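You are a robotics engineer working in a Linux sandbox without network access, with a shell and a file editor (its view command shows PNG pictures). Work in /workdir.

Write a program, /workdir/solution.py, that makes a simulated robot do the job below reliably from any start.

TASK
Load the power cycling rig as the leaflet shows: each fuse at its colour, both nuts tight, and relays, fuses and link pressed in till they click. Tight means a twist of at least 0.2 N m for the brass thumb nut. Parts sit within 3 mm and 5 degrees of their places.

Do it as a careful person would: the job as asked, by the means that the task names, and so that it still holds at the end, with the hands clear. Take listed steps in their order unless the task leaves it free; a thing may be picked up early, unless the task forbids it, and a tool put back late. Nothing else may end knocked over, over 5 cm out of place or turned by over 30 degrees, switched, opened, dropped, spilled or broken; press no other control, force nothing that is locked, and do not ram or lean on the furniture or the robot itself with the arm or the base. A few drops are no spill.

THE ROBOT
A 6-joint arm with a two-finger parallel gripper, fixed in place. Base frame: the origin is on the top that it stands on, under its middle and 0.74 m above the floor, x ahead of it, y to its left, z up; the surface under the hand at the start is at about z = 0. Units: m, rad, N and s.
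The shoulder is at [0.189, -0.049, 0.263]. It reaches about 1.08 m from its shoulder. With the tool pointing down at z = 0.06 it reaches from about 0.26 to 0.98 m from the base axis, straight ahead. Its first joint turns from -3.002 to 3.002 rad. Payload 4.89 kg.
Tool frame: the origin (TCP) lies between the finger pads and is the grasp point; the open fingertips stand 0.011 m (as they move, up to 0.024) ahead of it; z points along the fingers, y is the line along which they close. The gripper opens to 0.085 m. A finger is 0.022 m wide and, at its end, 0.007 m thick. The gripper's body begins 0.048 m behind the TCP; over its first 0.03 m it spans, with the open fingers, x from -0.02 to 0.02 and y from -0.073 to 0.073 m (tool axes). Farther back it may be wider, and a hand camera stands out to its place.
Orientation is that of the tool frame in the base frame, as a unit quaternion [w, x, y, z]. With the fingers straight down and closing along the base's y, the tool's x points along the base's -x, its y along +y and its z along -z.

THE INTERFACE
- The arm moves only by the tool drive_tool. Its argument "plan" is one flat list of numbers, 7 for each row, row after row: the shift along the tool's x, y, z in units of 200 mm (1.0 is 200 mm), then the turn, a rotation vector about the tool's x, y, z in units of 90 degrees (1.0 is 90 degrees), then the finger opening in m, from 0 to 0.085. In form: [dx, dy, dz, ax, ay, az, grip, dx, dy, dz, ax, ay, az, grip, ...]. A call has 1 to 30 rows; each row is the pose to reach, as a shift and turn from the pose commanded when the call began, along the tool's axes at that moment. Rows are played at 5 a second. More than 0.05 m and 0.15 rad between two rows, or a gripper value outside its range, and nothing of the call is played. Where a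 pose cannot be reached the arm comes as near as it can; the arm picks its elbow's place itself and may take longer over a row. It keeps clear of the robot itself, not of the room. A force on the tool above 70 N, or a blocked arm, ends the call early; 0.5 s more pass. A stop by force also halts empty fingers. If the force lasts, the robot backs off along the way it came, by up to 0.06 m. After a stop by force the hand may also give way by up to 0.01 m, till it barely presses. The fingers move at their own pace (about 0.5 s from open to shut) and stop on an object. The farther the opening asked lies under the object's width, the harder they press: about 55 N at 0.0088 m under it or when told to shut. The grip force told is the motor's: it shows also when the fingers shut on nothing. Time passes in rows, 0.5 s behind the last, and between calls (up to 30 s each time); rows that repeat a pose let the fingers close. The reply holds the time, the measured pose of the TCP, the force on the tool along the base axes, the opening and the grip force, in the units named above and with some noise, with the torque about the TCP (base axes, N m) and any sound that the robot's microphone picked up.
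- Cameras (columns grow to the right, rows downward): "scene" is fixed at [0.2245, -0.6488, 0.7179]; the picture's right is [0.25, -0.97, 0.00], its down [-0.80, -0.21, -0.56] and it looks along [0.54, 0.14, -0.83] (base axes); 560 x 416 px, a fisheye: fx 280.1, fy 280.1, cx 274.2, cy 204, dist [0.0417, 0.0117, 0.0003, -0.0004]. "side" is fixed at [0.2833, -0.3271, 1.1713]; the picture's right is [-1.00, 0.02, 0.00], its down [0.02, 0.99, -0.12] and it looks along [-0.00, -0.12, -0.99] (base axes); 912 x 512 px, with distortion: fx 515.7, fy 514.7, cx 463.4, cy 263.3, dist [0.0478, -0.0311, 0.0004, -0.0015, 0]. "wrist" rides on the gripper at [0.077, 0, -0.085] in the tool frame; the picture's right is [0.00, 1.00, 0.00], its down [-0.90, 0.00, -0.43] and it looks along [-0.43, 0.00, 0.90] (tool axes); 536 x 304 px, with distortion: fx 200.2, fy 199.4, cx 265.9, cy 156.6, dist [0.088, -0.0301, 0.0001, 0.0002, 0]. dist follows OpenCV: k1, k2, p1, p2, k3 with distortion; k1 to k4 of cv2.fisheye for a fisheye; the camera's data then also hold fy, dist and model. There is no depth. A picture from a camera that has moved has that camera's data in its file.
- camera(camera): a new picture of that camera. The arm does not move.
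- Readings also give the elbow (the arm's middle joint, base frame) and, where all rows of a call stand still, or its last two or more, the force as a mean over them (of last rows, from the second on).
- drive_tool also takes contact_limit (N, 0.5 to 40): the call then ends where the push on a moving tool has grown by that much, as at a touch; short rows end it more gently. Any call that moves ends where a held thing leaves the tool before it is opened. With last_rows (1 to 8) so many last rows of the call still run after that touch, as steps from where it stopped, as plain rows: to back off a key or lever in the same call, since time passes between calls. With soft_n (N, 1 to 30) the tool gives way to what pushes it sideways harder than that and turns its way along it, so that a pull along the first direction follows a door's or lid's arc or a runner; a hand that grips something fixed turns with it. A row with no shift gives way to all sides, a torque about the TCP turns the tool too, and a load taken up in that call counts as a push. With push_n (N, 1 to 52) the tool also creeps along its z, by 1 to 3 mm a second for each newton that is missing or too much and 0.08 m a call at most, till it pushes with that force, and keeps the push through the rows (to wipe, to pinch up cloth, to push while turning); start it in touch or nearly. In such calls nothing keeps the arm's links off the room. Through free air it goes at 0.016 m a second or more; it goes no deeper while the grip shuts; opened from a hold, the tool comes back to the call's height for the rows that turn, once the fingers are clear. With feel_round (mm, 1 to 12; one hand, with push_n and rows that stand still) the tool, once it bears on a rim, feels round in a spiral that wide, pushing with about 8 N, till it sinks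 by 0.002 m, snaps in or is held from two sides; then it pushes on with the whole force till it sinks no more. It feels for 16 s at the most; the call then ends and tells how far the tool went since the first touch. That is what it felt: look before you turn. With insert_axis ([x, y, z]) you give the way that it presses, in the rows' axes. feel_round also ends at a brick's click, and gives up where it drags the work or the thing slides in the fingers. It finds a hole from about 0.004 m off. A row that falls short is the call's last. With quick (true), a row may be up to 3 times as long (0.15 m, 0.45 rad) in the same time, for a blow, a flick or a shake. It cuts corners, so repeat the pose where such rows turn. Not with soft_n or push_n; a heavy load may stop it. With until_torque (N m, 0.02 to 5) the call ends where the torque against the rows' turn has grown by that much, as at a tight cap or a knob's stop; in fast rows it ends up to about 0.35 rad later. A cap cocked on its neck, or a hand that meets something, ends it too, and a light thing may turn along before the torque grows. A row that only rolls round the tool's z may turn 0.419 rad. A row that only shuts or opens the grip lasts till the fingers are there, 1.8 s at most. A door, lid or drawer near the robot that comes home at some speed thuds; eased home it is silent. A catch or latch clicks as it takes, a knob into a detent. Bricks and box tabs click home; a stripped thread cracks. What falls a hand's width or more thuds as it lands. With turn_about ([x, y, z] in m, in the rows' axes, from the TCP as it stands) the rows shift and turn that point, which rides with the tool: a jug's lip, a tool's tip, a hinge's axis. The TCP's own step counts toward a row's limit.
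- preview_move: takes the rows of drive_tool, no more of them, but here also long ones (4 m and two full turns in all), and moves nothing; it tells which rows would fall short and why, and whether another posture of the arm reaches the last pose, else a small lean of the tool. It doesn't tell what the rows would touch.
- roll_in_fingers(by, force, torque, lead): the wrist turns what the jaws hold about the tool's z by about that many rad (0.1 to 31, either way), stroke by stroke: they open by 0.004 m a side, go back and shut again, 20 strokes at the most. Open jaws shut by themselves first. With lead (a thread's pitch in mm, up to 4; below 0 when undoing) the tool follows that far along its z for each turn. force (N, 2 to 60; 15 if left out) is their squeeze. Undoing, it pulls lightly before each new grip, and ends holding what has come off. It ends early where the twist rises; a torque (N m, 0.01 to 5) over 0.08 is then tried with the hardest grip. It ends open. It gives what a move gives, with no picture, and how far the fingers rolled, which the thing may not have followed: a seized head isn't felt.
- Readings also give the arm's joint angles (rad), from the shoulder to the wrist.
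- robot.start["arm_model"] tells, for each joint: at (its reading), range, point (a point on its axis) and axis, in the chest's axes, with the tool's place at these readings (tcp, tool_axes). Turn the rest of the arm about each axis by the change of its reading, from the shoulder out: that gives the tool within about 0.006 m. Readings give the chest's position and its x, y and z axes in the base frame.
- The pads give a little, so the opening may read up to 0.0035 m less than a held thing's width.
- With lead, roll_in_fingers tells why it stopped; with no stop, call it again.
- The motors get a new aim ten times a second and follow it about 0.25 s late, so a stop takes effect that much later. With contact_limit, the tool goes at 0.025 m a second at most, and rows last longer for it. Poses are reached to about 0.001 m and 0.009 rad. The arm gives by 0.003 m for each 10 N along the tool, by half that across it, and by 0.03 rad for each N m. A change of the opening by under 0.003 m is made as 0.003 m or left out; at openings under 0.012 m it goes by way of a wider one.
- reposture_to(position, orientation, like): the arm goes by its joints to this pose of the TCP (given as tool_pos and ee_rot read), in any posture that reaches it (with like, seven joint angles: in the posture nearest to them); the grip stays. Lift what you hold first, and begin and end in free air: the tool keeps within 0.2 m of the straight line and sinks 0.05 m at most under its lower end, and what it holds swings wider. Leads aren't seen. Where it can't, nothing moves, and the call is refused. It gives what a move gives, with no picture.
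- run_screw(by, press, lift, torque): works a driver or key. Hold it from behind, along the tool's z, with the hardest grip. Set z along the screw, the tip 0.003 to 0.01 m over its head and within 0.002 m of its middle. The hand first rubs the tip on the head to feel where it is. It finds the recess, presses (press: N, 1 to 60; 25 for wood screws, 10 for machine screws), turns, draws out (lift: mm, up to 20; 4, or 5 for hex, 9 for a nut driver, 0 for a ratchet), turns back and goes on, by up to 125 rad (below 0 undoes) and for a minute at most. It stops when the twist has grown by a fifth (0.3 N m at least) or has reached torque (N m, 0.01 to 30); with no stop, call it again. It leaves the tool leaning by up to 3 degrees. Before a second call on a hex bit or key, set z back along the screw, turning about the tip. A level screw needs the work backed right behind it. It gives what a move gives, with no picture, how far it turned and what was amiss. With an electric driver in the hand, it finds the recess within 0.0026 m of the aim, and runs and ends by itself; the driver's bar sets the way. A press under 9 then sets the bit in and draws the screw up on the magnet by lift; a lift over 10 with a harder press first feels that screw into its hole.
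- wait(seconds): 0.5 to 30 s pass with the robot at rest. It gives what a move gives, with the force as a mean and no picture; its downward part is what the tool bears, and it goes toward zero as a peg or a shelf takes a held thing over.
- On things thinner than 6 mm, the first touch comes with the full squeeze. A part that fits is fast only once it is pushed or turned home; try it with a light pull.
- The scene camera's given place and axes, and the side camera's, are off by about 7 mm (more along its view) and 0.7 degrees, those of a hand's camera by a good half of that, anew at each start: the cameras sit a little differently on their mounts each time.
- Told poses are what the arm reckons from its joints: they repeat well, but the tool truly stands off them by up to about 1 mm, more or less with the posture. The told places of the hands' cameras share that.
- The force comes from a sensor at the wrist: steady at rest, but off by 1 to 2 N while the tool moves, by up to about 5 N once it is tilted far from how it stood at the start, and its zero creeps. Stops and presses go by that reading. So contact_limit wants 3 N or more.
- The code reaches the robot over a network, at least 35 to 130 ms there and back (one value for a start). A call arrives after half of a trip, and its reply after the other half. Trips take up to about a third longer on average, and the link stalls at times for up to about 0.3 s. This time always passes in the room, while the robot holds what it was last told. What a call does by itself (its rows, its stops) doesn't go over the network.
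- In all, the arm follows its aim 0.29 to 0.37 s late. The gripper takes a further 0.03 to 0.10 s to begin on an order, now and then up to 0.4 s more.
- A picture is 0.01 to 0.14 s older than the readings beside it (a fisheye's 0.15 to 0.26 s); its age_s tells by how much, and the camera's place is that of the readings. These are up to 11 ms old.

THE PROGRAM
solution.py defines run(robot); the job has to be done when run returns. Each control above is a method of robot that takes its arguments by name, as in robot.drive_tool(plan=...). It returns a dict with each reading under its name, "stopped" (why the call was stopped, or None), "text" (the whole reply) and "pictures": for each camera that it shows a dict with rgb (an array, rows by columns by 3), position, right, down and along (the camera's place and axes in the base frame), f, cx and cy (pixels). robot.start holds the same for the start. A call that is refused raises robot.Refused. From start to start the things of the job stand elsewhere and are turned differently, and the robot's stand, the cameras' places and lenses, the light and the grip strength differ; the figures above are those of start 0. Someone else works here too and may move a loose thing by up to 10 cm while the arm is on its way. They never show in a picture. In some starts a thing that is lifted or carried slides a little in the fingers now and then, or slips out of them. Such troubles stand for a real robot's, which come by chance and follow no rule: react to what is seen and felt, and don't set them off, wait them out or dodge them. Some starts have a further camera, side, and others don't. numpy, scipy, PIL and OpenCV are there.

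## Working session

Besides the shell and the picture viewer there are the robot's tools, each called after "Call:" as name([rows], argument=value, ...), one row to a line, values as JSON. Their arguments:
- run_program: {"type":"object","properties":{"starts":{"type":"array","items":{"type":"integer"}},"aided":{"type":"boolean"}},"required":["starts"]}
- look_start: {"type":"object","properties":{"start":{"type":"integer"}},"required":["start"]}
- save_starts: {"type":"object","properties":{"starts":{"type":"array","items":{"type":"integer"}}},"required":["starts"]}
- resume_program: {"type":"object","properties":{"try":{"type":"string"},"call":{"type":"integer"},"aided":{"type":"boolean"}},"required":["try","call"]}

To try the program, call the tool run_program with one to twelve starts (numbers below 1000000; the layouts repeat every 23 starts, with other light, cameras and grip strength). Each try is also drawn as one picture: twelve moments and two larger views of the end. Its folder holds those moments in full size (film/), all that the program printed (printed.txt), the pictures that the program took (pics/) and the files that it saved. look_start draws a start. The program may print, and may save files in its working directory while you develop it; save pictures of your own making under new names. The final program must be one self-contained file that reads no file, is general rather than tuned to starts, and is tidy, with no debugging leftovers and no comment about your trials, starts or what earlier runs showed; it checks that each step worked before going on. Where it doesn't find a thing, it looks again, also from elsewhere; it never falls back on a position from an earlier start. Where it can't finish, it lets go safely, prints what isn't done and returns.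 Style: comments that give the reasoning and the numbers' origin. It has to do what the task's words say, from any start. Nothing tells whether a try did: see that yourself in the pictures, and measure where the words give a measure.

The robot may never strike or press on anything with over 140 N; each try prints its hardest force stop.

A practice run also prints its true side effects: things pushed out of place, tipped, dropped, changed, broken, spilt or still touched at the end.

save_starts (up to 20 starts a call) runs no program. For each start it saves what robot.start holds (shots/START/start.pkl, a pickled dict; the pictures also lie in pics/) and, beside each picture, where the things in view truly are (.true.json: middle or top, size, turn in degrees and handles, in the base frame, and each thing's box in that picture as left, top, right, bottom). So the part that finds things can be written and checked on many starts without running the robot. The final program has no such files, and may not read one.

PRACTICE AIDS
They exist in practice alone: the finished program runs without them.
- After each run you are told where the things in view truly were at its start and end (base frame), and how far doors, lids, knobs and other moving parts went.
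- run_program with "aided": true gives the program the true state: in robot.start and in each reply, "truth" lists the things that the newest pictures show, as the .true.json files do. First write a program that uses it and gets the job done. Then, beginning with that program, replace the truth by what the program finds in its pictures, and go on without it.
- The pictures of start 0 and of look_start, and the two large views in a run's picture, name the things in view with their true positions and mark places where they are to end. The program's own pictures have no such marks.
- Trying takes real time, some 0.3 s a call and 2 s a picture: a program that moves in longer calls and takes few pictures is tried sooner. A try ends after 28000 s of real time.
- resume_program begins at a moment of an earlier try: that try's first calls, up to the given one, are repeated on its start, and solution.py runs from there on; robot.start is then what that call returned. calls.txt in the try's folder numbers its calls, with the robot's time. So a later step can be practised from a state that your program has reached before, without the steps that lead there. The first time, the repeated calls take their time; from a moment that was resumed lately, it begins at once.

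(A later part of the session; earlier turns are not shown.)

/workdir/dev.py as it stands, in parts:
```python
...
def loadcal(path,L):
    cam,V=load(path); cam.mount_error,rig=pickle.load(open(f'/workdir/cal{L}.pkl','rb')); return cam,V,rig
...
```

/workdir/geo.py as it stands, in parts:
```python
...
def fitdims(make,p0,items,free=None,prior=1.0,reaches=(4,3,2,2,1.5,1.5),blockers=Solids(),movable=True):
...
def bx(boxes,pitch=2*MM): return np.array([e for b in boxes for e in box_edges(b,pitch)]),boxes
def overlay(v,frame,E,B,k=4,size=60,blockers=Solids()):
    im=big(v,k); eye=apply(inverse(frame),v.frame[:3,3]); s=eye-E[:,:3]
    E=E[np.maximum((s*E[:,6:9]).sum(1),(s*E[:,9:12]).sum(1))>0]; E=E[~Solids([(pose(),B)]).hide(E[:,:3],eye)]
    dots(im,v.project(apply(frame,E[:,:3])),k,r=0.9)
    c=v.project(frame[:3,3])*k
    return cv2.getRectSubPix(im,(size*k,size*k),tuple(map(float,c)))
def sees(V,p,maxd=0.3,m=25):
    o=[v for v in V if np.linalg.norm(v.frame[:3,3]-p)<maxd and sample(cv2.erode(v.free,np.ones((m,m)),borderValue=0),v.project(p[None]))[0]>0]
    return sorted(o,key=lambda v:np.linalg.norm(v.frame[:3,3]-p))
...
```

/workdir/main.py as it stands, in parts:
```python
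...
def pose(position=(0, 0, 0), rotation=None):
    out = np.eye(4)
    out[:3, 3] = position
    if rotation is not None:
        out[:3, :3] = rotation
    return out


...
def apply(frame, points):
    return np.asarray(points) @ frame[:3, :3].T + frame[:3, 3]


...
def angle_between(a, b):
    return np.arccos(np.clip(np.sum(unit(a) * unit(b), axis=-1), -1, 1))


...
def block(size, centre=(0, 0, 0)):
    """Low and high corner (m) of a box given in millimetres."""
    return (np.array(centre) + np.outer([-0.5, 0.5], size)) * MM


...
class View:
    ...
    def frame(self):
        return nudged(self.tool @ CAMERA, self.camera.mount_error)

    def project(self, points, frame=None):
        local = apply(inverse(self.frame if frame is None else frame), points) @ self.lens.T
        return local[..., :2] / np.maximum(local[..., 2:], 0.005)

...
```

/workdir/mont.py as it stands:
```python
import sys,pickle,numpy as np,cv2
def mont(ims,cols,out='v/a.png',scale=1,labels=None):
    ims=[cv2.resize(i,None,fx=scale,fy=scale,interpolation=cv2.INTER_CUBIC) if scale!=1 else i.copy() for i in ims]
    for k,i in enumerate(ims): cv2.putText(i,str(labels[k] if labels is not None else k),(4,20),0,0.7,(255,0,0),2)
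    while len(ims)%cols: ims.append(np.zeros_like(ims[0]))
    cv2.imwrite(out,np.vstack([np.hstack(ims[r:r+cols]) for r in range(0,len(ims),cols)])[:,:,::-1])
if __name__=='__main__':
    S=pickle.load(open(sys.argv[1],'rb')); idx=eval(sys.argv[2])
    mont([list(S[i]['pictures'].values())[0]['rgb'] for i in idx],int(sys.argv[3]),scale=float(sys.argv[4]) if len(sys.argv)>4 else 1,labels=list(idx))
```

```bash
cd /workdir && cat src/30_view.py src/40_rig.py src/50_fit.py
```

```text
# ---------------------------------------------------------------- pictures

# The hand camera's told place in the tool frame (columns: right, down, along).
CAMERA = pose([0.077, 0, -0.0841], turn([0, -25.463 * DEG, 0]) @ yawed(90 * DEG))


FAINT_EDGE = 0.35  # step per pixel in `View.tones`, a few times the pictures' grain


def sample(image, pixels):
    """Bilinear values of an image at pixels (..., 2); 0 outside it."""
    flat = pixels.reshape(-1, 2).astype(np.float32)
    padded = np.resize(flat, (len(flat) // 512 + 1, 512, 2))  # remap limits a map's width and height
    values = cv2.remap(image, padded, None, cv2.INTER_LINEAR)
    return values.reshape((-1,) + image.shape[2:])[:len(flat)].reshape(pixels.shape[:-1] + image.shape[2:])


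class Camera:
    """What is learnt about the hand camera during a run."""

    def __init__(self):
        self.mount_error = np.zeros(6)
        # The pictures' told places stand a steady millimetre or so off the told tool poses.
        self.offsets = []
        self.white = None


class View:
    """One picture of the hand camera, undistorted."""

    def __init__(self, camera, picture, tool_position, opening):
        self.camera, self.opening = camera, opening
        self.lens = np.array([[picture["f"], 0, picture["cx"]], [0, picture.get("fy", picture["f"]), picture["cy"]],
                              [0, 0, 1]])
        rgb = np.asarray(picture["rgb"], np.float32)
        maps = cv2.initUndistortRectifyMap(self.lens, np.asarray(picture.get("dist", np.zeros(5)), float), None,
                                           self.lens, rgb.shape[1::-1], cv2.CV_32FC1)
        self.rgb = np.clip(cv2.remap(rgb, *maps, cv2.INTER_CUBIC), 0, 255)
        self.tones = cv2.GaussianBlur(np.sqrt(self.rgb + 8), (0, 0), 0.5)  # evens out edges in light and shade
        self.inside = cv2.erode(cv2.remap(np.ones(rgb.shape[:2], np.uint8), *maps, cv2.INTER_NEAREST),
                                np.ones((5, 5)), borderValue=0)
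        axes = Rotation.from_matrix(np.column_stack([picture[k] for k in ("right", "down", "along")]))
        self.told_tool = pose(picture["position"], axes.as_matrix()) @ inverse(CAMERA)
        camera.offsets.append(self.told_tool[:3, 3] - tool_position)
        self.free = self.inside * (1 - self.outline_of(self.tool, hand_boxes(opening), 7))

    @property
    def tool(self):
        return shifted(self.told_tool, -np.mean(self.camera.offsets, 0))

    @property
    def frame(self):
        return nudged(self.tool @ CAMERA, self.camera.mount_error)

    def project(self, points, frame=None):
        local = apply(inverse(self.frame if frame is None else frame), points) @ self.lens.T
        return local[..., :2] / np.maximum(local[..., 2:], 0.005)

    def outline_of(self, frame, boxes, grow):
        """Mask of the pixels that boxes (low and high corners in `frame`) cover."""
        mask = np.zeros(self.inside.shape, np.uint8)
        for box in boxes:
            corners = self.project(apply(frame, corners_of(box)))
            cv2.fillConvexPoly(mask, cv2.convexHull(np.clip(corners, -5000, 5000).round().astype(np.int32)), 1)
        return cv2.dilate(mask, np.ones((grow, grow)))
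# ---------------------------------------------------------------- finding the rig

def plane_grid(frame, xs, ys, height):
    x, y = np.meshgrid(xs, ys, indexing="ij")
    return apply(frame, np.stack([x, y, np.full_like(x, height)], -1))


def find_board(view):
    """The rig's rough pose from a wide view: a green slab with a tan strip of pockets. None if not seen."""
    cell = 0.003
    span = np.arange(-200, 201) * cell
    under = pose(view.frame[:3, 3] * [1, 1, 0])
    pixels = view.project(plane_grid(under, span, span, BOARD_TOP))
    red, green, blue = np.moveaxis(sample(view.rgb, pixels) + 1, -1, 0)
    is_green = (green > 1.35 * red) & (green > 1.12 * blue)
    seen = np.where(is_green, 1, -1).astype(np.float32) * sample(view.free, pixels)
    best = (0, None)
    for yaw in np.arange(0, 360, 3) * DEG:
        x, y, _ = np.moveaxis(np.abs(plane_grid(pose(rotation=yawed(-yaw)), span[140:261], span[140:261], 0)
                                     + [[[[0, 0, 0]]], [[[0.048, 0, 0]]]]), -1, 0)
        board = (x[0] < 0.077) & (y[0] < 0.137)
        pockets = (x[1] < 0.018) & (y[1] < 0.112)
        border = (x[0] < 0.092) & (y[0] < 0.152)
        pattern = (2.0 * (board & ~pockets) - border).astype(np.float32)
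        _, score, _, (column, row) = cv2.minMaxLoc(cv2.matchTemplate(seen, pattern, cv2.TM_CCORR) / border.sum())
        if score > best[0]:
            best = (score, under @ pose([span[row + 60], span[column + 60], 0], yawed(yaw)))
    return best[1] if best[0] > 0.4 else None


def spots(view):
    """Pixels of small bright yellow spots, as the board's vias are."""
    level = view.rgb[..., 0] + 0.5 * view.rgb[..., 1]
    peak = cv2.GaussianBlur(level, (0, 0), 0.9) - cv2.GaussianBlur(level, (0, 0), 2.2)
    ground = cv2.medianBlur(view.rgb.astype(np.uint8), 7).astype(np.float32)
    rows, columns = np.nonzero((peak == cv2.dilate(peak, np.ones((3, 3)))) & (peak > 6) & (view.free > 0)
                               & (ground[..., 1] > 1.2 * ground[..., 0])
                               & (view.rgb[..., 0] - ground[..., 0] > 1.2 * (view.rgb[..., 2] - ground[..., 2])))

    def vertex(before, after):
        return (after - before) / (2 * (2 * peak[rows, columns] - before - after) + 1e-6)
    return np.column_stack([columns + vertex(peak[rows, columns - 1], peak[rows, columns + 1]),
                            rows + vertex(peak[rows - 1, columns], peak[rows + 1, columns])])


def first_pairs(view, found, rig):
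    """(via, pixel) pairs while the camera may still be a centimetre off: the shift, turn and scale with most votes."""
    rays = np.column_stack([found, np.ones(len(found))]) @ np.linalg.inv(view.lens).T
    seen_from = inverse(rig) @ view.frame
    rays = rays @ seen_from[:3, :3].T
    flat = (seen_from[:3, 3] + rays * (BOARD_TOP - seen_from[2, 3]) / rays[:, 2:]) @ [1, 1j, 0]
    vias, edges = VIAS @ [1, 1j, 0], np.arange(-20, 21) * MM
    best = (-1, None)
    for scale, angle in itertools.product(np.arange(0.92, 1.085, 0.01), np.arange(-4, 4.1, 0.8) * DEG):
        gaps = flat[None] * scale * np.exp(1j * angle) - vias[:, None]
        near = gaps[np.abs(gaps) < 0.03]
        votes = cv2.GaussianBlur(np.histogram2d(near.real, near.imag, [edges, edges])[0], (0, 0), 0.8)
        row, column = np.unravel_index(votes.argmax(), votes.shape)
        if votes.max() > best[0]:
            best = (votes.max(), np.abs(gaps - complex(edges[row] + MM / 2, edges[column] + MM / 2)))
    via, spot = np.nonzero(best[1] < 1.8 * MM)
    return VIAS[via], found[spot]


def near_pairs(view, found, rig, within):
    """(via, pixel) pairs that lie within so many pixels of each other."""
    via, spot = np.nonzero(np.linalg.norm(view.project(apply(rig, VIAS))[:, None] - found[None], axis=-1) < within)
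    return VIAS[via], found[spot]


def level_step(rig, step):
    return nudged(rig, np.r_[step[:3], 0, 0, step[3]])


def solve_mount(camera, views, pairs, rig):
    """Fits the rig's place and the camera's mount error to the pairs; sets the latter, returns the former."""
    # Told spreads of the mount, and a millimetre for the height of the table.
    spread = np.r_[[5 * MM] * 3, [0.5 * DEG] * 3, 1, 1, HEIGHT_SPREAD, 1]

    def misfit(values):
        camera.mount_error = values[:6]
        moved = level_step(pose(rig[:3, 3] * [1, 1, 0], rig[:3, :3]), values[6:])
        gaps = [(view.project(apply(moved, vias)) - pixels).ravel() for view, (vias, pixels) in zip(views, pairs)]
        return np.concatenate(gaps + [values / spread])
    values = least_squares(misfit, np.zeros(10), x_scale=MM, loss="soft_l1", f_scale=1.0).x
    camera.mount_error = values[:6]
    return level_step(pose(rig[:3, 3] * [1, 1, 0], rig[:3, :3]), values[6:])


def calibrate(camera, views, rig):
    """The rig's exact pose, and the camera's mount, from views taken all round it. None if the vias don't fit."""
    found = [spots(view) for view in views]
    first = [first_pairs(view, pixels, rig) for view, pixels in zip(views, found)]
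    # One view may be paired a whole via's pitch off, so each is left out in turn, and then the neighbouring
    # pitches are tried for all together. The fit that explains most spots wins.
    best = (0, rig, np.zeros(6))
    for left_out in range(len(views)):
        kept = [k for k in range(len(views)) if k != left_out]
        rough = solve_mount(camera, [views[k] for k in kept], [first[k] for k in kept], rig)
        mount = camera.mount_error
        for pitches in (0, -1, 1):
            camera.mount_error, fitted = mount, level_step(rough, [pitches * 6 * MM, 0, 0, 0])
            for within in (2.5, 1.2):
                pairs = [near_pairs(view, pixels, fitted, within) for view, pixels in zip(views, found)]
                fitted = solve_mount(camera, views, pairs, fitted)
            counts = [len(vias) for vias, _ in pairs]
            if sum(counts) > best[0] and sorted(counts)[-3] >= 20:
                best = (sum(counts), fitted, camera.mount_error)
    camera.mount_error = best[2]
    return best[1] if best[0] else None
# ---------------------------------------------------------------- fitting a part's model to pictures

def edge_pulls(edges, own, frame, view, blockers, reach):
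    """Looks across each visible model edge for the picture's nearest edge, up to `reach` pixels away.

    Returns how far off it lies (px), how sure that is (0 to 1), and how the model edge moves across
    the picture with a small step of `frame`."""
    eye = apply(inverse(frame), view.frame[:3, 3])
    sight = eye - edges[:, :3]
    facing = np.maximum(np.sum(sight * edges[:, 6:9], 1), np.sum(sight * edges[:, 9:12], 1)) > 0
    edges = edges[facing]
    edges = edges[~own.hide(edges[:, :3], eye) & ~blockers.hide(apply(frame, edges[:, :3]), view.frame[:3, 3])]
    to_camera = inverse(view.frame) @ frame
    seen = apply(to_camera, edges[:, :3]) @ view.lens.T
    pixels = seen[:, :2] / np.maximum(seen[:, 2:], 0.005)
    keep = sample(view.free, pixels) > 0
    edges, seen, pixels = edges[keep], seen[keep], pixels[keep]
    by_point = (view.lens[:2] - pixels[:, :, None] * view.lens[2]) / seen[:, 2:, None] @ to_camera[:3, :3]
    along = unit(np.einsum("nij,nj->ni", by_point, edges[:, 3:6]))
    across = along[:, ::-1] * [1, -1]
    moves = np.einsum("ni,nij->nj", across, by_point)

    offsets = np.arange(-reach - 1, reach + 1.1, 0.5)
    lines = pixels[:, None] + offsets[:, None] * across[:, None]
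    colours = sum(sample(view.tones, lines + k * along[:, None]) for k in (-1, 0, 1)) / 3
    contrast = np.linalg.norm(colours[:, 2:] - colours[:, :-2], axis=-1)
    before, middle, after = contrast[:, :-2], contrast[:, 1:-1], contrast[:, 2:]
    offsets = offsets[2:-2]
    # A faint edge where it is expected counts for more than a strong one farther off.
    sure = middle ** 2 / (middle ** 2 + FAINT_EDGE ** 2) * (middle >= np.maximum(before, after))
    best = np.arange(len(edges)), (sure * np.exp(-(offsets / reach) ** 2)).argmax(1)
    peak = (after - before)[best] / np.maximum(2 * (2 * middle - before - after)[best], 1e-6)
    return offsets[best[1]] + 0.5 * np.clip(peak, -1, 1), sure[best], np.hstack([moves, np.cross(edges[:, :3], moves)])
```

```bash
cd /workdir && cat dev.py geo.py solution.py t4.py t3.py
```

```text
import sys,pickle,time
sys.path.insert(0,'/workdir')
from main import *
from rect import truth
np.set_printoptions(precision=4,suppress=True,linewidth=200)
def layout_of(robot):
    return int(np.argmin([np.linalg.norm(np.array(pickle.load(open(f'/workdir/shots/{s}/start.pkl','rb'))['tool_pos'])-robot.start['tool_pos']) for s in range(23)]))
def rig_of(s):
    b=[t for t in truth(s) if t['name']=='clamp bar'][0]['centre']; return pose([b[0]-0.12,b[1],0])
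def tool_of(r):
    w,x,y,z=r['ee_rot']; return pose(r['tool_pos'],Rotation.from_quat([x,y,z,w]).as_matrix())
class Dev:
    def __init__(s,robot): s.r=robot; s.last=robot.start; s.g=0.085; s.shots=[]
    @property
    def T(s): return tool_of(s.last)
    def play(s,rows,g=None,**kw):
        s.g=s.g if g is None else g
        for k in range(0,len(rows),30):
            base=s.T if k==0 else rows[k-1]; plan=[]
            for T in rows[k:k+30]:
                D=inverse(base)@T; plan+=[*(D[:3,3]/0.2),*(rotvec_of(D[:3,:3])/(np.pi/2)),s.g]
            s.last=s.r.drive_tool(plan=[float(x) for x in plan],**kw)
            if s.last['stopped'] or 'out of reach' in s.last['text']:
                print('STOP',s.last['stopped'],[l for l in s.last['text'].split('\n') if 'reach' in l]); break
        return s.last
    def go(s,T,g=None,hold=0,step=0.045,tstep=0.14,**kw):
        rows=list(straight_rows(s.T,T,step,tstep))
        if len(rows)>21: 
            s.play(rows[:20],g,**kw); rows=list(straight_rows(s.T,T,step,tstep))
        return s.play(rows+[T]*hold,g,**kw)
    def shot(s,tag=None,cam='wrist'):
        r=s.r.camera(camera=cam); r['read']={k:v for k,v in s.last.items() if k!='pictures'}; r['tag']=tag; s.shots.append(r); return r
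    def save(s): pickle.dump(s.shots,open('shots.pkl','wb'))
    def say(s,t=''):
        r=s.last; print(t,r['time'],r['tool_pos'],'F',r['ft_force'],'M',r['wrist_torque'],'w',r['opening'],r['grip_force'],r['stopped'],{k:v for k,v in r.items() if k not in ('stopped','text','time','tool_pos','ee_rot','ft_force','mean force','wrist_torque','opening','grip_force','joint angles','elbow',"joints allow a turn about the tool's z of",'chest position','chest axes','pictures','truth')})
CAM=pose([0.077,0,-0.0841],turn([0,-25.463*DEG,0])@yawed(90*DEG))
def within_reach(T):
    for k in range(60):
        if joint_room(T)>0.08: return T
        d=unit(T[:3,3]*[1,1,0]); T=shifted(T,d*0.01*(1 if np.hypot(*T[:2,3])<0.5 else -1))
    print('unreachable'); return T
from mont import mont
def load(path,cam=None):
    S=pickle.load(open(f'/workdir/runs/{path}/shots.pkl','rb')); cam=cam or Camera(); V=[]
    for s in S:
        if 'wrist' not in s['pictures']: continue
        r=s['read']; v=View(cam,s['pictures']['wrist'],np.array(r['tool_pos']),r['opening']); v.tag=s.get('tag'); V.append(v)
    return cam,V
def dots(im,uv,k=1,col=(255,0,0),r=1):
    for u in np.reshape(uv,(-1,2)):
        if abs(u).max()<3000: cv2.circle(im,tuple(np.round(((u+0.5)*k-0.5)*16).astype(int).tolist()),int(r*16),col,-1 if r<2 else 1,cv2.LINE_AA,4)
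def big(v,k): return cv2.resize(v.rgb.astype(np.uint8),None,fx=k,fy=k,interpolation=cv2.INTER_CUBIC)
def loadcal(path,L):
    cam,V=load(path); cam.mount_error,rig=pickle.load(open(f'/workdir/cal{L}.pkl','rb')); return cam,V,rig
def ortho(v,F,z,x0,x1,y0,y1,res=0.2,step=10,gamma=0.7):
    uv=v.project(plane_grid(F,np.arange(x0,x1,res)*MM,np.arange(y0,y1,res)*MM,z*MM)).astype(np.float32)
    im=np.clip(cv2.remap(v.rgb,uv,None,cv2.INTER_CUBIC),0,255); im=(255*(im/255.)**gamma).astype(np.uint8)
    for x in np.arange(np.ceil(x0/step)*step,x1,step):
        r=int(round((x-x0)/res)); im[r,::5]=(255,0,0); cv2.putText(im,'%d'%x,(0,r-2),0,0.4,(255,0,255),1)
    for y in np.arange(np.ceil(y0/step)*step,y1,step):
        r=int(round((y-y0)/res)); im[::5,r]=(255,0,0); cv2.putText(im,'%d'%y,(r+1,10),0,0.4,(255,0,255),1)
    return im
def stack(rows,f='/workdir/v/a.png'):
    rows=[np.hstack([np.pad(i,((0,max(j.shape[0] for j in r)-i.shape[0]+4),(0,4),(0,0))) for i in r]) for r in rows]
    W=max(i.shape[1] for i in rows)
    cv2.imwrite(f,np.vstack([np.pad(i,((0,0),(0,W-i.shape[1]),(0,0))) for i in rows])[:,:,::-1])
"""dev: fit model dimensions"""
from dev import *
def fitdims(make,p0,items,free=None,prior=1.0,reaches=(4,3,2,2,1.5,1.5),blockers=Solids(),movable=True):
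    # make(p)->(edges, boxes); items: list of [frame, views]
    names=list(p0); p=dict(p0); free=free or names
    for reach in reaches:
        E,B=make(p); own=Solids([(pose(),B)])
        dE=[]
        for n in free:
            q=dict(p); q[n]+=1e-4; dE.append((make(q)[0][:,:3]-E[:,:3])/1e-4)
        dE=np.stack(dE,1).reshape(len(E),-1); N=len(free); M=N+6*len(items)
        H=np.zeros((M,M)); g=np.zeros(M); al=[]
        for k,it in enumerate(items):
            for v in it[1]:
                import main
                X=np.hstack([E,dE]); keep={}
                def tracer(f,e,a):
                    if e=='return': keep['e']=f.f_locals['edges']
                    return tracer
                sys.setprofile(lambda f,e,a: keep.__setitem__('e',f.f_locals['edges']) if e=='return' and f.f_code.co_name=='edge_pulls' else None)
                d,w,J=edge_pulls(X,own,it[0],v,blockers,reach); sys.setprofile(None)
                if not len(d): continue
                Jp=np.einsum('nkj,nj->nk',keep['e'][:,12:].reshape(len(d),N,3),J[:,:3])
                A=np.zeros((len(d),M)); A[:,:N]=Jp; A[:,N+6*k:N+6*k+6]=J*movable
                w=w/(1+(d/(0.3*reach))**2)**2; H+=A.T@(A*w[:,None]); g+=A.T@(w*d); al.append(d[w>0.3])
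        H+=np.diag([1/prior**2]*N+[1e4,1e4,1e4,10,10,10]*len(items))
        x=np.linalg.solve(H,g)
        for n,dx in zip(free,x): p[n]+=dx
        for k,it in enumerate(items): it[0]=nudged(it[0],x[N+6*k:N+6*k+6])
    print({n:round(float(p[n]),2) for n in free},'rms',np.concatenate(al).std().round(2),len(np.concatenate(al)))
    return p
def bx(boxes,pitch=2*MM): return np.array([e for b in boxes for e in box_edges(b,pitch)]),boxes
def overlay(v,frame,E,B,k=4,size=60,blockers=Solids()):
    im=big(v,k); eye=apply(inverse(frame),v.frame[:3,3]); s=eye-E[:,:3]
    E=E[np.maximum((s*E[:,6:9]).sum(1),(s*E[:,9:12]).sum(1))>0]; E=E[~Solids([(pose(),B)]).hide(E[:,:3],eye)]
    dots(im,v.project(apply(frame,E[:,:3])),k,r=0.9)
    c=v.project(frame[:3,3])*k
    return cv2.getRectSubPix(im,(size*k,size*k),tuple(map(float,c)))
def sees(V,p,maxd=0.3,m=25):
    o=[v for v in V if np.linalg.norm(v.frame[:3,3]-p)<maxd and sample(cv2.erode(v.free,np.ones((m,m)),borderValue=0),v.project(p[None]))[0]>0]
    return sorted(o,key=lambda v:np.linalg.norm(v.frame[:3,3]-p))
def tpose(t):
    return pose(t['centre'],yawed(t['yaw']*DEG)@turn([t['tilt']*DEG,0,0]))
import sys
sys.path.insert(0,'/workdir')
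from dev import *
def run(robot):
    t0=time.time()
    a=Dev(robot); L=layout_of(robot); rig=rig_of(L); print('layout',L)
    def look(T,tag): a.go(within_reach(T),hold=2,step=0.12,tstep=0.35,quick=True); a.shot(tag)
    T=a.T; T[2,3]=0.36; a.go(T)
    look(pose([0.42,-0.46,0.34],facing_down(np.pi,20*DEG)),'over')
    c=apply(rig,[0.01,0,0.0316]); pan=joints(pose(c+[0,0,0.1],facing_down(np.pi)))[0][0]
    for yaw,pitch,roll in ((315,5,15),(225,-12,0),(135,25,-15),(45,-5,0)):
        R=facing_down(pan+yaw*DEG,pitch*DEG,roll*DEG); C=R@CAM[:3,:3]
        look(pose(c-C@unit(np.array([0,-0.25,1]))*0.18-R@CAM[:3,3],R),'cal')
    for x,pitch,ys in ((0.02,0,(0.32,0.16,0,-0.16,-0.32)),(0.21,25,(-0.38,-0.23,-0.08,0.08,0.23,0.38))):
        for y in ys:
            R=facing_down(np.pi,pitch*DEG)
            look(pose(apply(rig,[x,y,0.23])-R@CAM[:3,3],R),'survey')
    a.save(); print(time.time()-t0)
from geo import *
cam,V,rig=loadcal('005_start0',0); V+=loadcal('006_start0',0)[1][:9]; V+=loadcal('008_start0',0)[1]
T=truth(0); ims=[]
def run(make,p,frames,n=2,**kw):
    items=[[f,sees(V,f[:3,3],0.25)[:8]] for f in frames]; p=fitdims(make,p,items,**kw)
    for f,(g,vs) in zip(frames,items): print('   ',len(vs),(g[:3,3]-f[:3,3])*1000,rotvec_of(f[:3,:3].T@g[:3,:3])/DEG)
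    for g,vs in items[:n]:
        for v in vs[:2]: ims.append(overlay(v,g,*make(p),size=80))
    return p
off=rig[:3,3]-rig_of(0)[:3,3]
def fr(name,skip=()): return [shifted(tpose(t),off) for t in T if name in t['name'] and t['tilt'] in (0,90) and t['centre'][1] not in skip]
run(lambda p:bx([block((p['w'],p['t'],p['h']),(0,0,16-p['h']/2)),block((p['pw'],p['pt'],p['ph']),(0,0,16-p['h']-p['ph']/2))]),dict(w=23,t=16,h=24,pw=14.1,pt=8.2,ph=8.1),fr('relay',(-0.276,)))
run(lambda p:bx([block((p['w'],p['t'],p['h']),(0,0,16-p['h']/2))]+[block((p['pw'],0.8,p['ph']),(s*p['px'],0,16-p['h']-p['ph']/2)) for s in (-1,1)]),dict(w=29,t=9,h=21.5,pw=8.1,px=8.2,ph=10.5),fr('fuse'))
run(lambda p:bx([block((p['w'],p['t'],p['h']),(0,0,0))]),dict(w=30,t=14,h=24),[rig@pose([0.173,0,0.031])],n=1)
def nut(p): return np.array([*ring_edges(UP*p['h']/2*MM,p['r']*MM,1),*ring_edges(-UP*p['h']/2*MM,p['r']*MM,-1),*ring_edges(UP*p['h']/2*MM,p['i']*MM,1)]),[]
run(nut,dict(r=13,h=10,i=3.5),[rig@pose([0.168,-0.0555,0.013]),rig@pose([0.1845,0.068,0.013])],n=1)
run(lambda p:bx([block((p['w'],p['t'],p['h']-p['c']),(0,0,-p['c']/2)),block((p['w2'],p['t2'],p['c']),(0,0,p['h']/2-p['c']/2))]),dict(w=40,t=26,h=14,c=2,w2=39,t2=25),fr('module'),n=1)
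run(lambda p:bx([block((p['w'],p['t'],p['b']),(0,0,-p['h']/2+p['b']/2))]+[block((p['f'],p['t'],p['h']-p['b']),((k/7-0.5)*(p['w']-p['f']),0,p['b']/2)) for k in range(8)]),dict(w=40,t=26,h=22,b=5.1,f=1.8),fr('sink'),n=1)
mont(ims,6)
from dev import *
def white(v,rig):
    P=plane_grid(rig,np.arange(-110,190,6)*MM,np.arange(-370,370,6)*MM,MAT_TOP).reshape(-1,3)
    uv=v.project(P); c=sample(v.rgb,uv)[sample(v.free,uv)>0]; l=c.sum(1)
    c=c[(l>np.percentile(l,50))&(l<np.percentile(l,85))]
    return np.median(c,0)
def hsv(c,w):
    return cv2.cvtColor((c/w*0.8*np.array([1,0.98,0.88])).astype(np.float32)[None],cv2.COLOR_RGB2HSV)[0]
ims=[]
for L in (0,5,13,15):
    cam,V,rig=loadcal(f'008_start{L}',L)
    print(L,[white(v,rig).round().astype(int).tolist() for v in V[5::2]])
    for k in (8,6,14):
        v=V[k]; w=white(v,rig); n=np.clip(v.rgb/w*0.8*np.array([1,0.98,0.88]),0,1).astype(np.float32)
        ims.append((n*255).astype(np.uint8)[:230])
mont(ims,3)
```

```bash
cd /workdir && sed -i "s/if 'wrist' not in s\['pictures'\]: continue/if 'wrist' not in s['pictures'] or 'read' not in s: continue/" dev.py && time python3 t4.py
```

```text
{'w': 22.39, 't': 15.08, 'h': 24.62, 'pw': 13.51, 'pt': 7.29, 'ph': 6.92} rms 0.18 1017
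    5 [-0.9487  0.0287 -0.0504] [-0.2201  0.4642 -1.1522]
    4 [-0.242   0.4369  0.045 ] [-0.305   0.4672 -0.5655]
    5 [-0.6904  0.1983  0.1575] [-0.4979 -0.31    0.0852]
{'w': 28.85, 't': 8.11, 'h': 20.61, 'pw': 7.99, 'px': 8.05, 'ph': 10.92} rms 0.21 971
    8 [-0.9681 -0.5371 -0.3231] [-0.4805 -0.3311  0.186 ]
    8 [-0.5707  0.4012 -0.4207] [ 0.0958  0.1689 -0.8175]Traceback (most recent call last):
  File "/workdir/t4.py", line 14, in <module>
    run(lambda p:bx([block((p['w'],p['t'],p['h']),(0,0,0))]),dict(w=30,t=14,h=24),[rig@pose([0.173,0,0.031])],n=1)
    ~~~^^^^^^^^^^^^^^^^^^^^^^^^^^^^^^^^^^^^^^^^^^^^^^^^^^^^^^^^^^^^^^^^^^^^^^^^^^^^^^^^^^^^^^^^^^^^^^^^^^^^^^^^^^^
  File "/workdir/t4.py", line 5, in run
    items=[[f,sees(V,f[:3,3],0.25)[:8]] for f in frames]; p=fitdims(make,p,items,**kw)
                                                            ~~~~~~~^^^^^^^^^^^^^^^^^^^
  File "/workdir/geo.py", line 10, in fitdims
    q=dict(p); q[n]+=1e-4; dE.append((make(q)[0][:,:3]-E[:,:3])/1e-4)
                                      ~~~~~~~~~~~~~~~~^~~~~~~~
ValueError: operands could not be broadcast together with shapes (132,3) (128,3) 

real	0m2.031s
user	0m1.927s
sys	0m0.468s
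```

```bash
cd /workdir && python3 - <<'E'
s=open('geo.py').read()
s=s.replace("            q=dict(p); q[n]+=1e-4; dE.append((make(q)[0][:,:3]-E[:,:3])/1e-4)","""            for h in (1e-4,-1e-4):
                q=dict(p); q[n]+=h; E2=make(q)[0]
                if len(E2)==len(E): break
            dE.append((E2[:,:3]-E[:,:3])/h)""")
open('geo.py','w').write(s)
E
time python3 t4.py
```

```text
{'w': 22.39, 't': 15.08, 'h': 24.62, 'pw': 13.51, 'pt': 7.29, 'ph': 6.92} rms 0.18 1017
    5 [-0.9487  0.0287 -0.0504] [-0.2201  0.4642 -1.1522]
    4 [-0.242   0.4369  0.045 ] [-0.305   0.4672 -0.5655]
    5 [-0.6904  0.1983  0.1575] [-0.4979 -0.31    0.0852]
{'w': 28.85, 't': 8.11, 'h': 20.61, 'pw': 7.99, 'px': 8.05, 'ph': 10.92} rms 0.21 971
    8 [-0.9681 -0.5371 -0.3231] [-0.4805 -0.3311  0.186 ]
    8 [-0.5707  0.4012 -0.4207] [ 0.0958  0.1689 -0.8175]
{'w': 30.95, 't': 15.21, 'h': 24.48} rms 0.21 265
    8 [ 0.248   0.0623 -1.1839] [ 0.3704  0.2836 -0.2481]
{'r': 13.0, 'h': 10.79, 'i': 3.49} rms 0.21 247
    8 [ 0.0779 -0.2221  0.0768] [-1.9709  0.7564  0.0008]
    8 [ 0.0813  0.0114 -0.0316] [-0.2279 -0.6225  0.0029]
{'w': 39.73, 't': 25.21, 'h': 12.68, 'c': 1.19, 'w2': 39.47, 't2': 24.99} rms 0.2 833
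    1 [-0.55    0.5846 -1.2774] [-1.8974  1.854  -0.5356]
    4 [-0.7537  0.0498 -0.3488] [2.6928 0.6227 0.1109]
    4 [-0.6119 -0.2956 -1.6698] [ 2.3155 -4.0088  0.1307]
{'w': 40.09, 't': 25.86, 'h': 21.77, 'b': 4.43, 'f': 1.83} rms 0.22 1154
    4 [-0.3561 -0.1054  0.1408] [2.0108 0.3666 0.1402]
    3 [-0.5522 -0.2036 -1.0069] [ 3.2748  0.1693 -0.3451]
real	0m4.352s
user	0m4.388s
sys	0m0.404s
```

View /workdir/v/a.png

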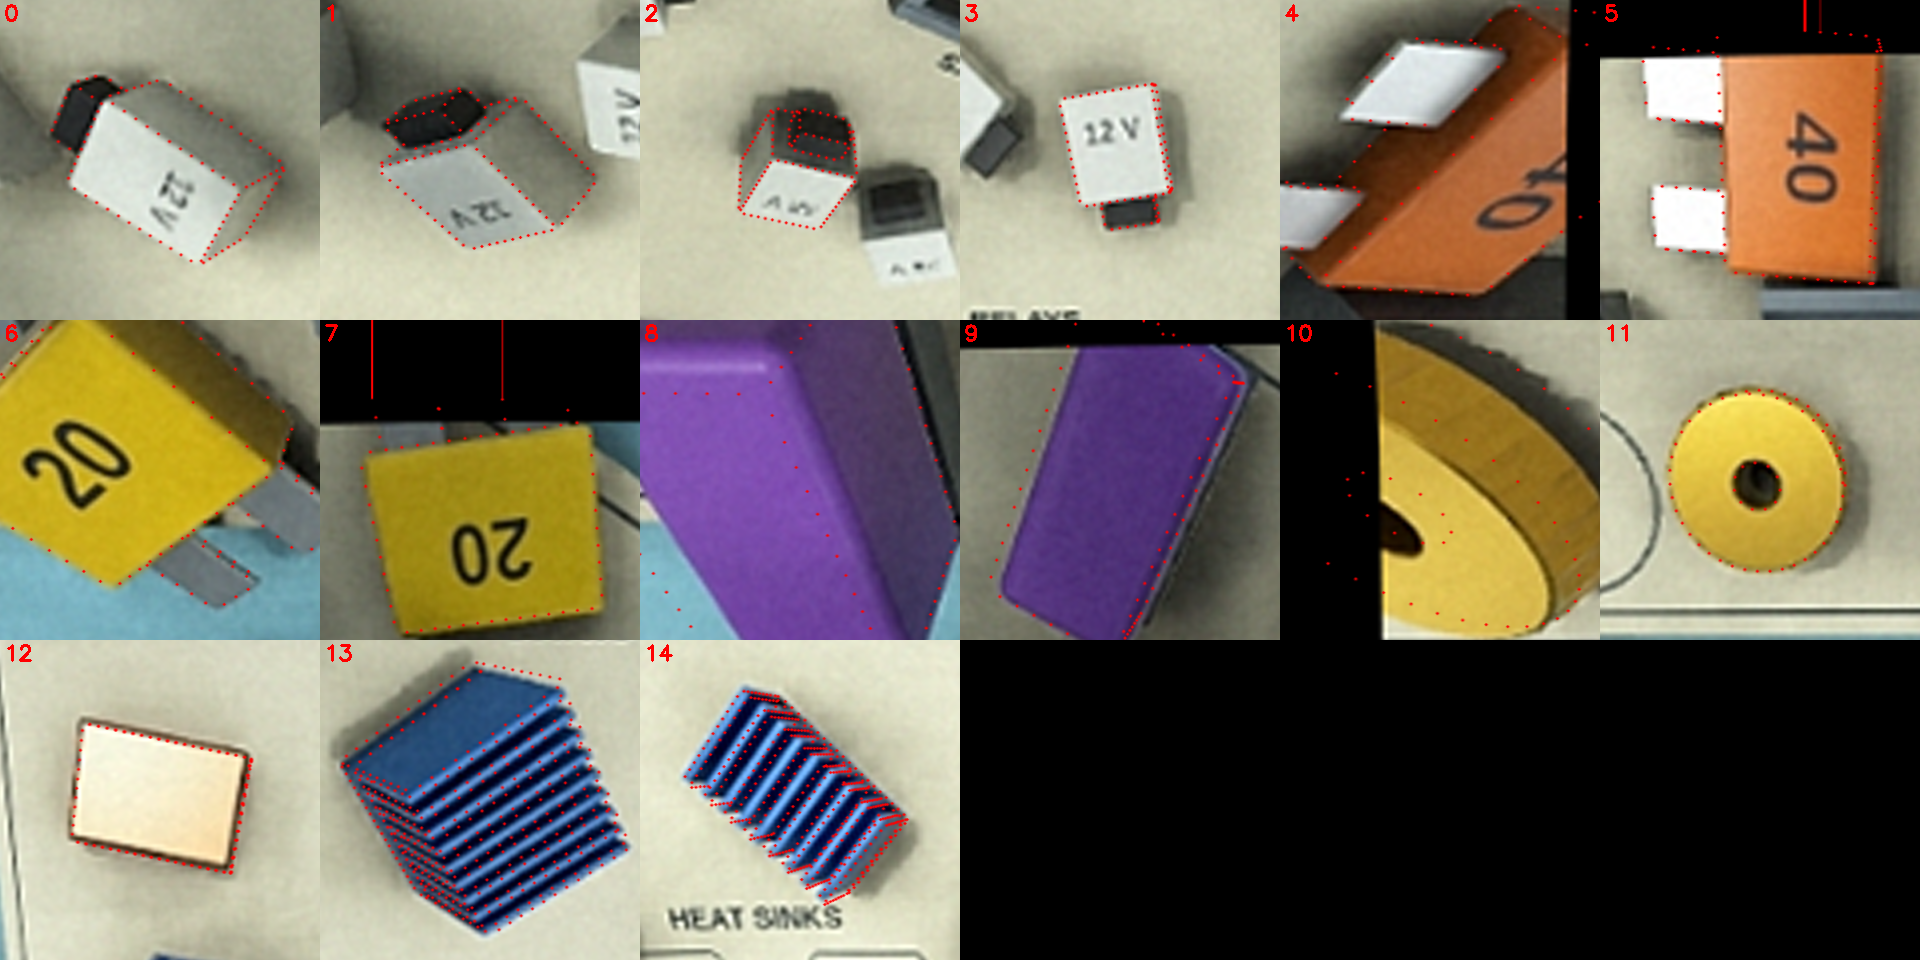

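```bash
cd /workdir
cat > t5.py <<'E'
from geo import *
cam,V,rig=loadcal('005_start0',0); V+=loadcal('006_start0',0)[1][:9]; V+=loadcal('008_start0',0)[1]
ims=[]
for p in ([6,28,40],[50,28,40],[30,124,40],[-46,28,45]):
    c=apply(rig,np.array(p)*MM); vs=sees(V,c,0.3,31)
    print(p,[(round(np.linalg.norm(v.frame[:3,3]-c),3),round(angle_between(v.frame[:3,3]-c,UP)/DEG)) for v in vs[:8]])
    for v in vs[:5]:
        d=np.linalg.norm(v.frame[:3,3]-c); s=int(0.065/d*200); k=360/s
        im=cv2.getRectSubPix(v.rgb,(s,s),tuple(map(float,v.project(c)))); im=cv2.resize(im,(360,360),interpolation=cv2.INTER_CUBIC)
        ims.append((255*(np.clip(im,0,255)/255)**0.55).astype(np.uint8))
mont(ims,5)
E
python3 t5.py
```

```text
[6, 28, 40] [(np.float64(0.114), 18), (np.float64(0.12), 17), (np.float64(0.125), 29), (np.float64(0.148), 38), (np.float64(0.151), 40), (np.float64(0.153), 28), (np.float64(0.156), 17), (np.float64(0.162), 23)]
[50, 28, 40] [(np.float64(0.108), 33), (np.float64(0.117), 21), (np.float64(0.127), 31), (np.float64(0.139), 15), (np.float64(0.162), 33), (np.float64(0.163), 24), (np.float64(0.166), 49), (np.float64(0.177), 49)]
[30, 124, 40] [(np.float64(0.116), 19), (np.float64(0.139), 49), (np.float64(0.142), 19), (np.float64(0.163), 24), (np.float64(0.173), 30), (np.float64(0.186), 44), (np.float64(0.193), 59), (np.float64(0.198), 10)]
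[-46, 28, 45] [(np.float64(0.14), 38), (np.float64(0.147), 12), (np.float64(0.156), 22), (np.float64(0.158), 5), (np.float64(0.159), 25), (np.float64(0.163), 12), (np.float64(0.164), 48), (np.float64(0.165), 7)]
```

View /workdir/v/a.png

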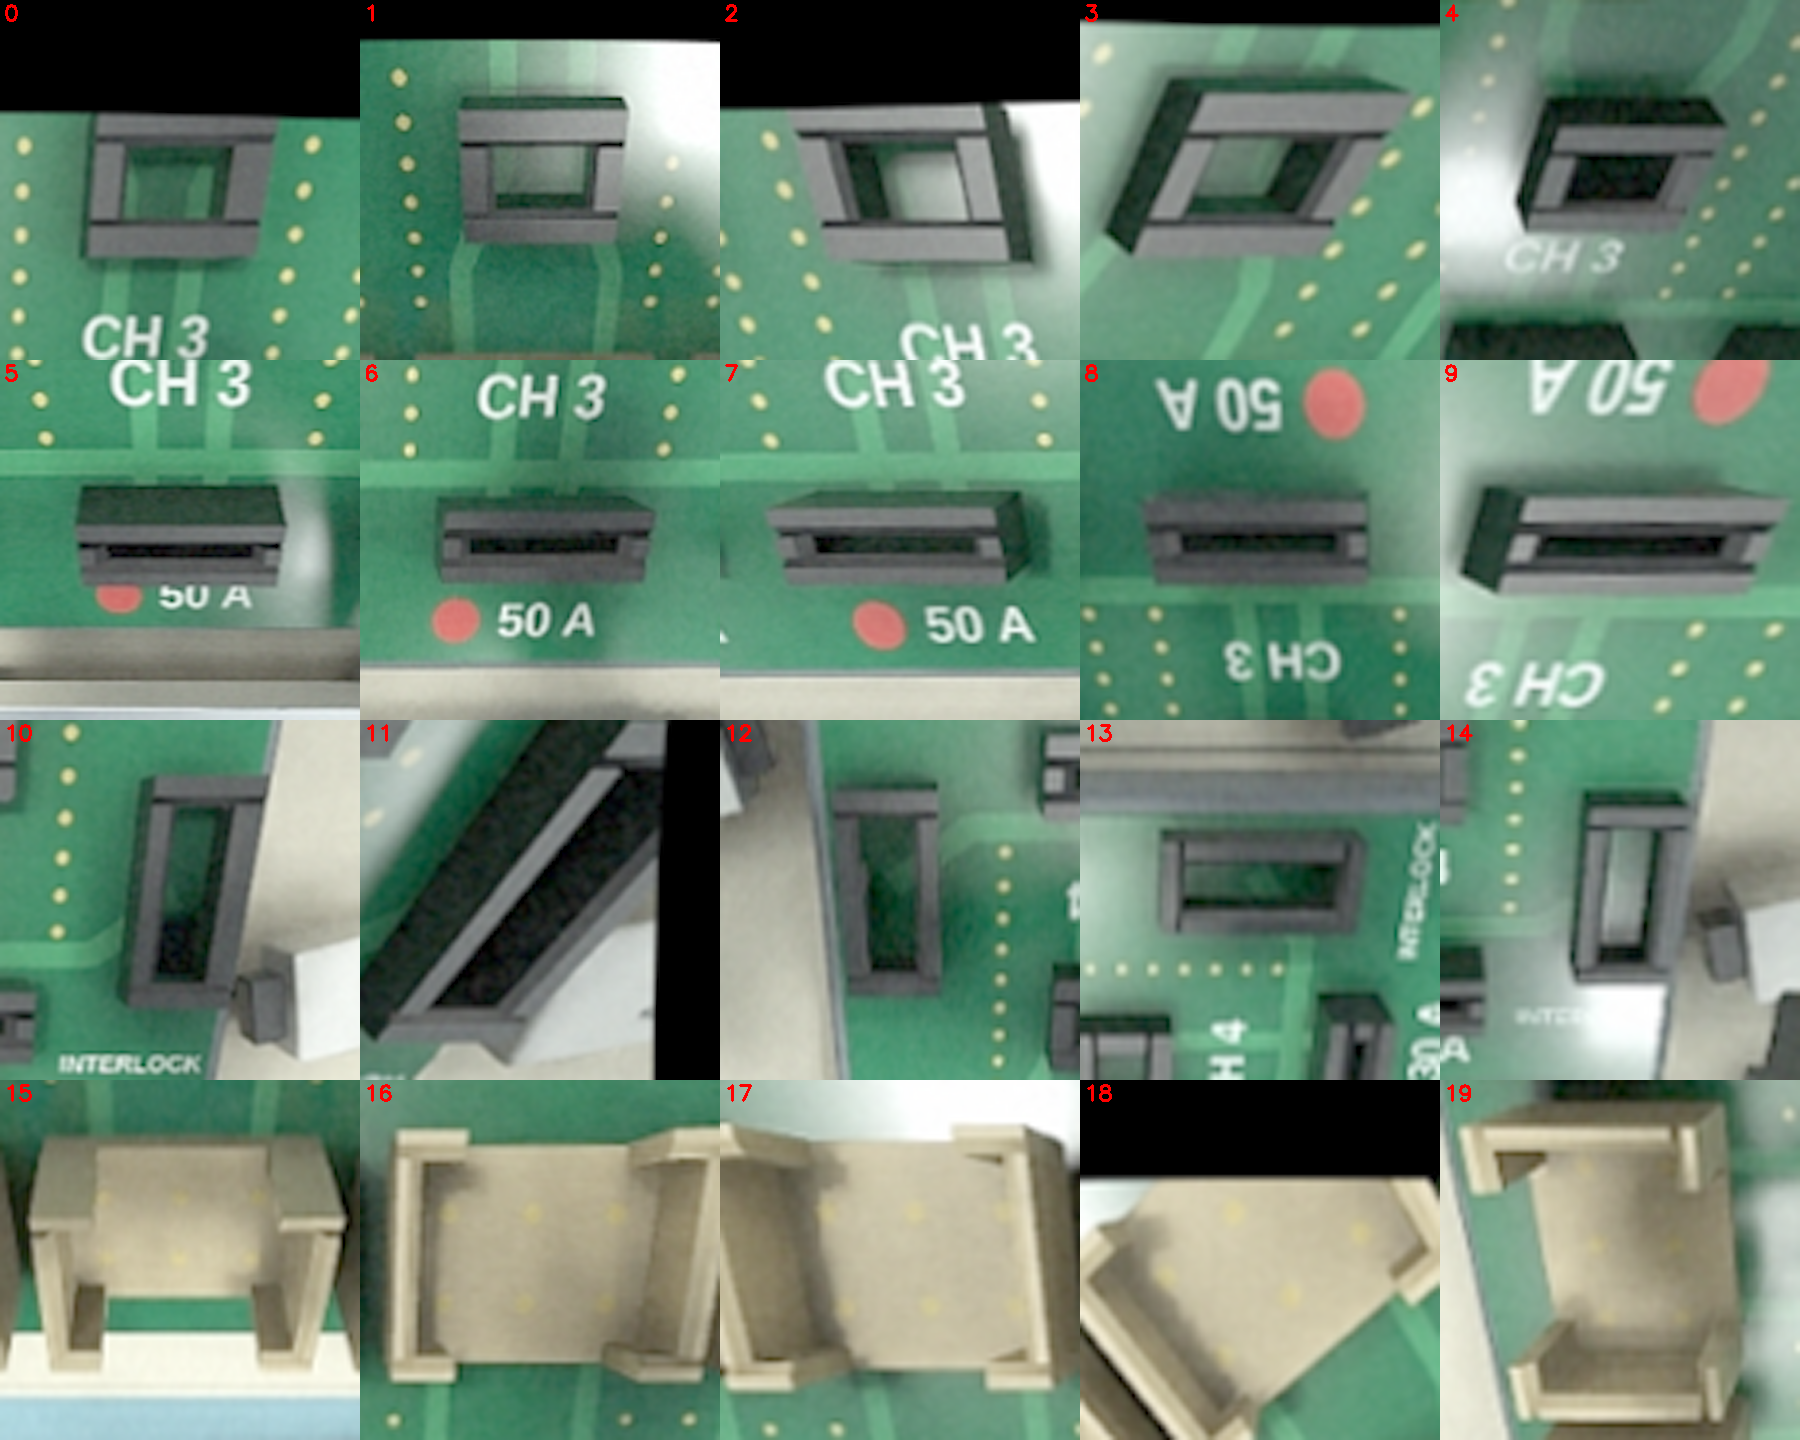

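```bash
cd /workdir && cat > t6.py <<'E'
from geo import *
cam,V,rig=loadcal('005_start0',0); V+=loadcal('006_start0',0)[1][:9]; V+=loadcal('008_start0',0)[1]
ims=[]
def run(make,p,frames,n=1,nv=3,**kw):
    items=[[f,sees(V,apply(f,[p['x']*MM,0,0.04]),0.22)[:12]] for f in frames]; p=fitdims(make,p,items,movable=False,**kw)
    for g,vs in items[:n]:
        for v in vs[1:1+nv]:
            E,B=make(p); c=np.mean(E[:,:3],0); E[:,:3]-=c
            im=overlay(v,g@pose(c),E,[b-c for b in B],size=80); ims.append((255*(im/255.)**0.6).astype(np.uint8))
    return p
def ring(p):
    E,B=bx([block((p['a'],p['b'],p['z']-31.6),(p['x'],p['y'],(p['z']+31.6)/2))])
    E2=bx([block((p['ia'],p['ib'],0.1),(p['x'],p['y'],p['z']))])[0]; E2=E2[E2[:,2]>p['z']*MM]
    return np.vstack([E,E2]),B
ch=[rig@pose([0,y,0]) for y in CHANNELS[::-1]]
run(ring,dict(x=6,y=0,z=40,a=22.2,b=28.2,ia=12.2,ib=18.2),ch)
run(ring,dict(x=50,y=0,z=42,a=13.2,b=35.2,ia=6.2,ib=28.2),ch)
run(ring,dict(x=30,y=0,z=40,a=37.2,b=19.2,ia=28.2,ib=12.2),[rig@pose([0,0.124,0])])
def pocket(p):
    B=[]
    for s in (-1,1):
        B.append(block((p['ia'],(p['b']-p['ib'])/2,p['z']-31.6),(p['x'],p['y']+s*(p['b']+p['ib'])/4,(p['z']+31.6)/2)))
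        for t in (-1,1):
            B.append(block(((p['a']-p['ia'])/2,(p['b']-p['g'])/2,p['z']-31.6),(p['x']+t*(p['a']+p['ia'])/4,p['y']+s*(p['b']+p['g'])/4,(p['z']+31.6)/2)))
    return bx(B)
run(pocket,dict(x=-46,y=0,z=53.6,a=33.2,b=47.2,ia=27.2,ib=41.2,g=26.3),ch)
mont(ims,6)
E
python3 t6.py
```

```text
{'x': 6.06, 'y': 0.05, 'z': 40.43, 'a': 22.53, 'b': 27.89, 'ia': 11.24, 'ib': 17.29} rms 0.2 1253
{'x': 50.13, 'y': -0.03, 'z': 43.56, 'a': 12.09, 'b': 34.0, 'ia': 6.02, 'ib': 28.09} rms 0.22 2088
{'x': 30.06, 'y': -0.02, 'z': 39.79, 'a': 35.41, 'b': 20.0, 'ia': 27.74, 'ib': 12.39} rms 0.21 418Traceback (most recent call last):
  File "/workdir/t6.py", line 26, in <module>
    run(pocket,dict(x=-46,y=0,z=53.6,a=33.2,b=47.2,ia=27.2,ib=41.2,g=26.3),ch)
    ~~~^^^^^^^^^^^^^^^^^^^^^^^^^^^^^^^^^^^^^^^^^^^^^^^^^^^^^^^^^^^^^^^^^^^^^^^
  File "/workdir/t6.py", line 5, in run
    items=[[f,sees(V,apply(f,[p['x']*MM,0,0.04]),0.22)[:12]] for f in frames]; p=fitdims(make,p,items,movable=False,**kw)
                                                                                 ~~~~~~~^^^^^^^^^^^^^^^^^^^^^^^^^^^^^^^^^
  File "/workdir/geo.py", line 13, in fitdims
    dE.append((E2[:,:3]-E[:,:3])/h)
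               ~~~~~~~~^~~~~~~~
ValueError: operands could not be broadcast together with shapes (436,3) (440,3) 
```

```bash
cd /workdir && sed -i 's/z=53.6,a=33.2,b=47.2,ia=27.2,ib=41.2,g=26.3/z=53.73,a=33.31,b=47.37,ia=27.23,ib=41.21,g=26.33/' t6.py && python3 t6.py
```

```text
{'x': 6.06, 'y': 0.05, 'z': 40.43, 'a': 22.53, 'b': 27.89, 'ia': 11.24, 'ib': 17.29} rms 0.2 1253
{'x': 50.13, 'y': -0.03, 'z': 43.56, 'a': 12.09, 'b': 34.0, 'ia': 6.02, 'ib': 28.09} rms 0.22 2088
{'x': 30.06, 'y': -0.02, 'z': 39.79, 'a': 35.41, 'b': 20.0, 'ia': 27.74, 'ib': 12.39} rms 0.21 418
{'x': -45.9, 'y': -0.04, 'z': 54.69, 'a': 34.05, 'b': 47.97, 'ia': 27.0, 'ib': 41.0, 'g': 28.78} rms 0.2 4873
```

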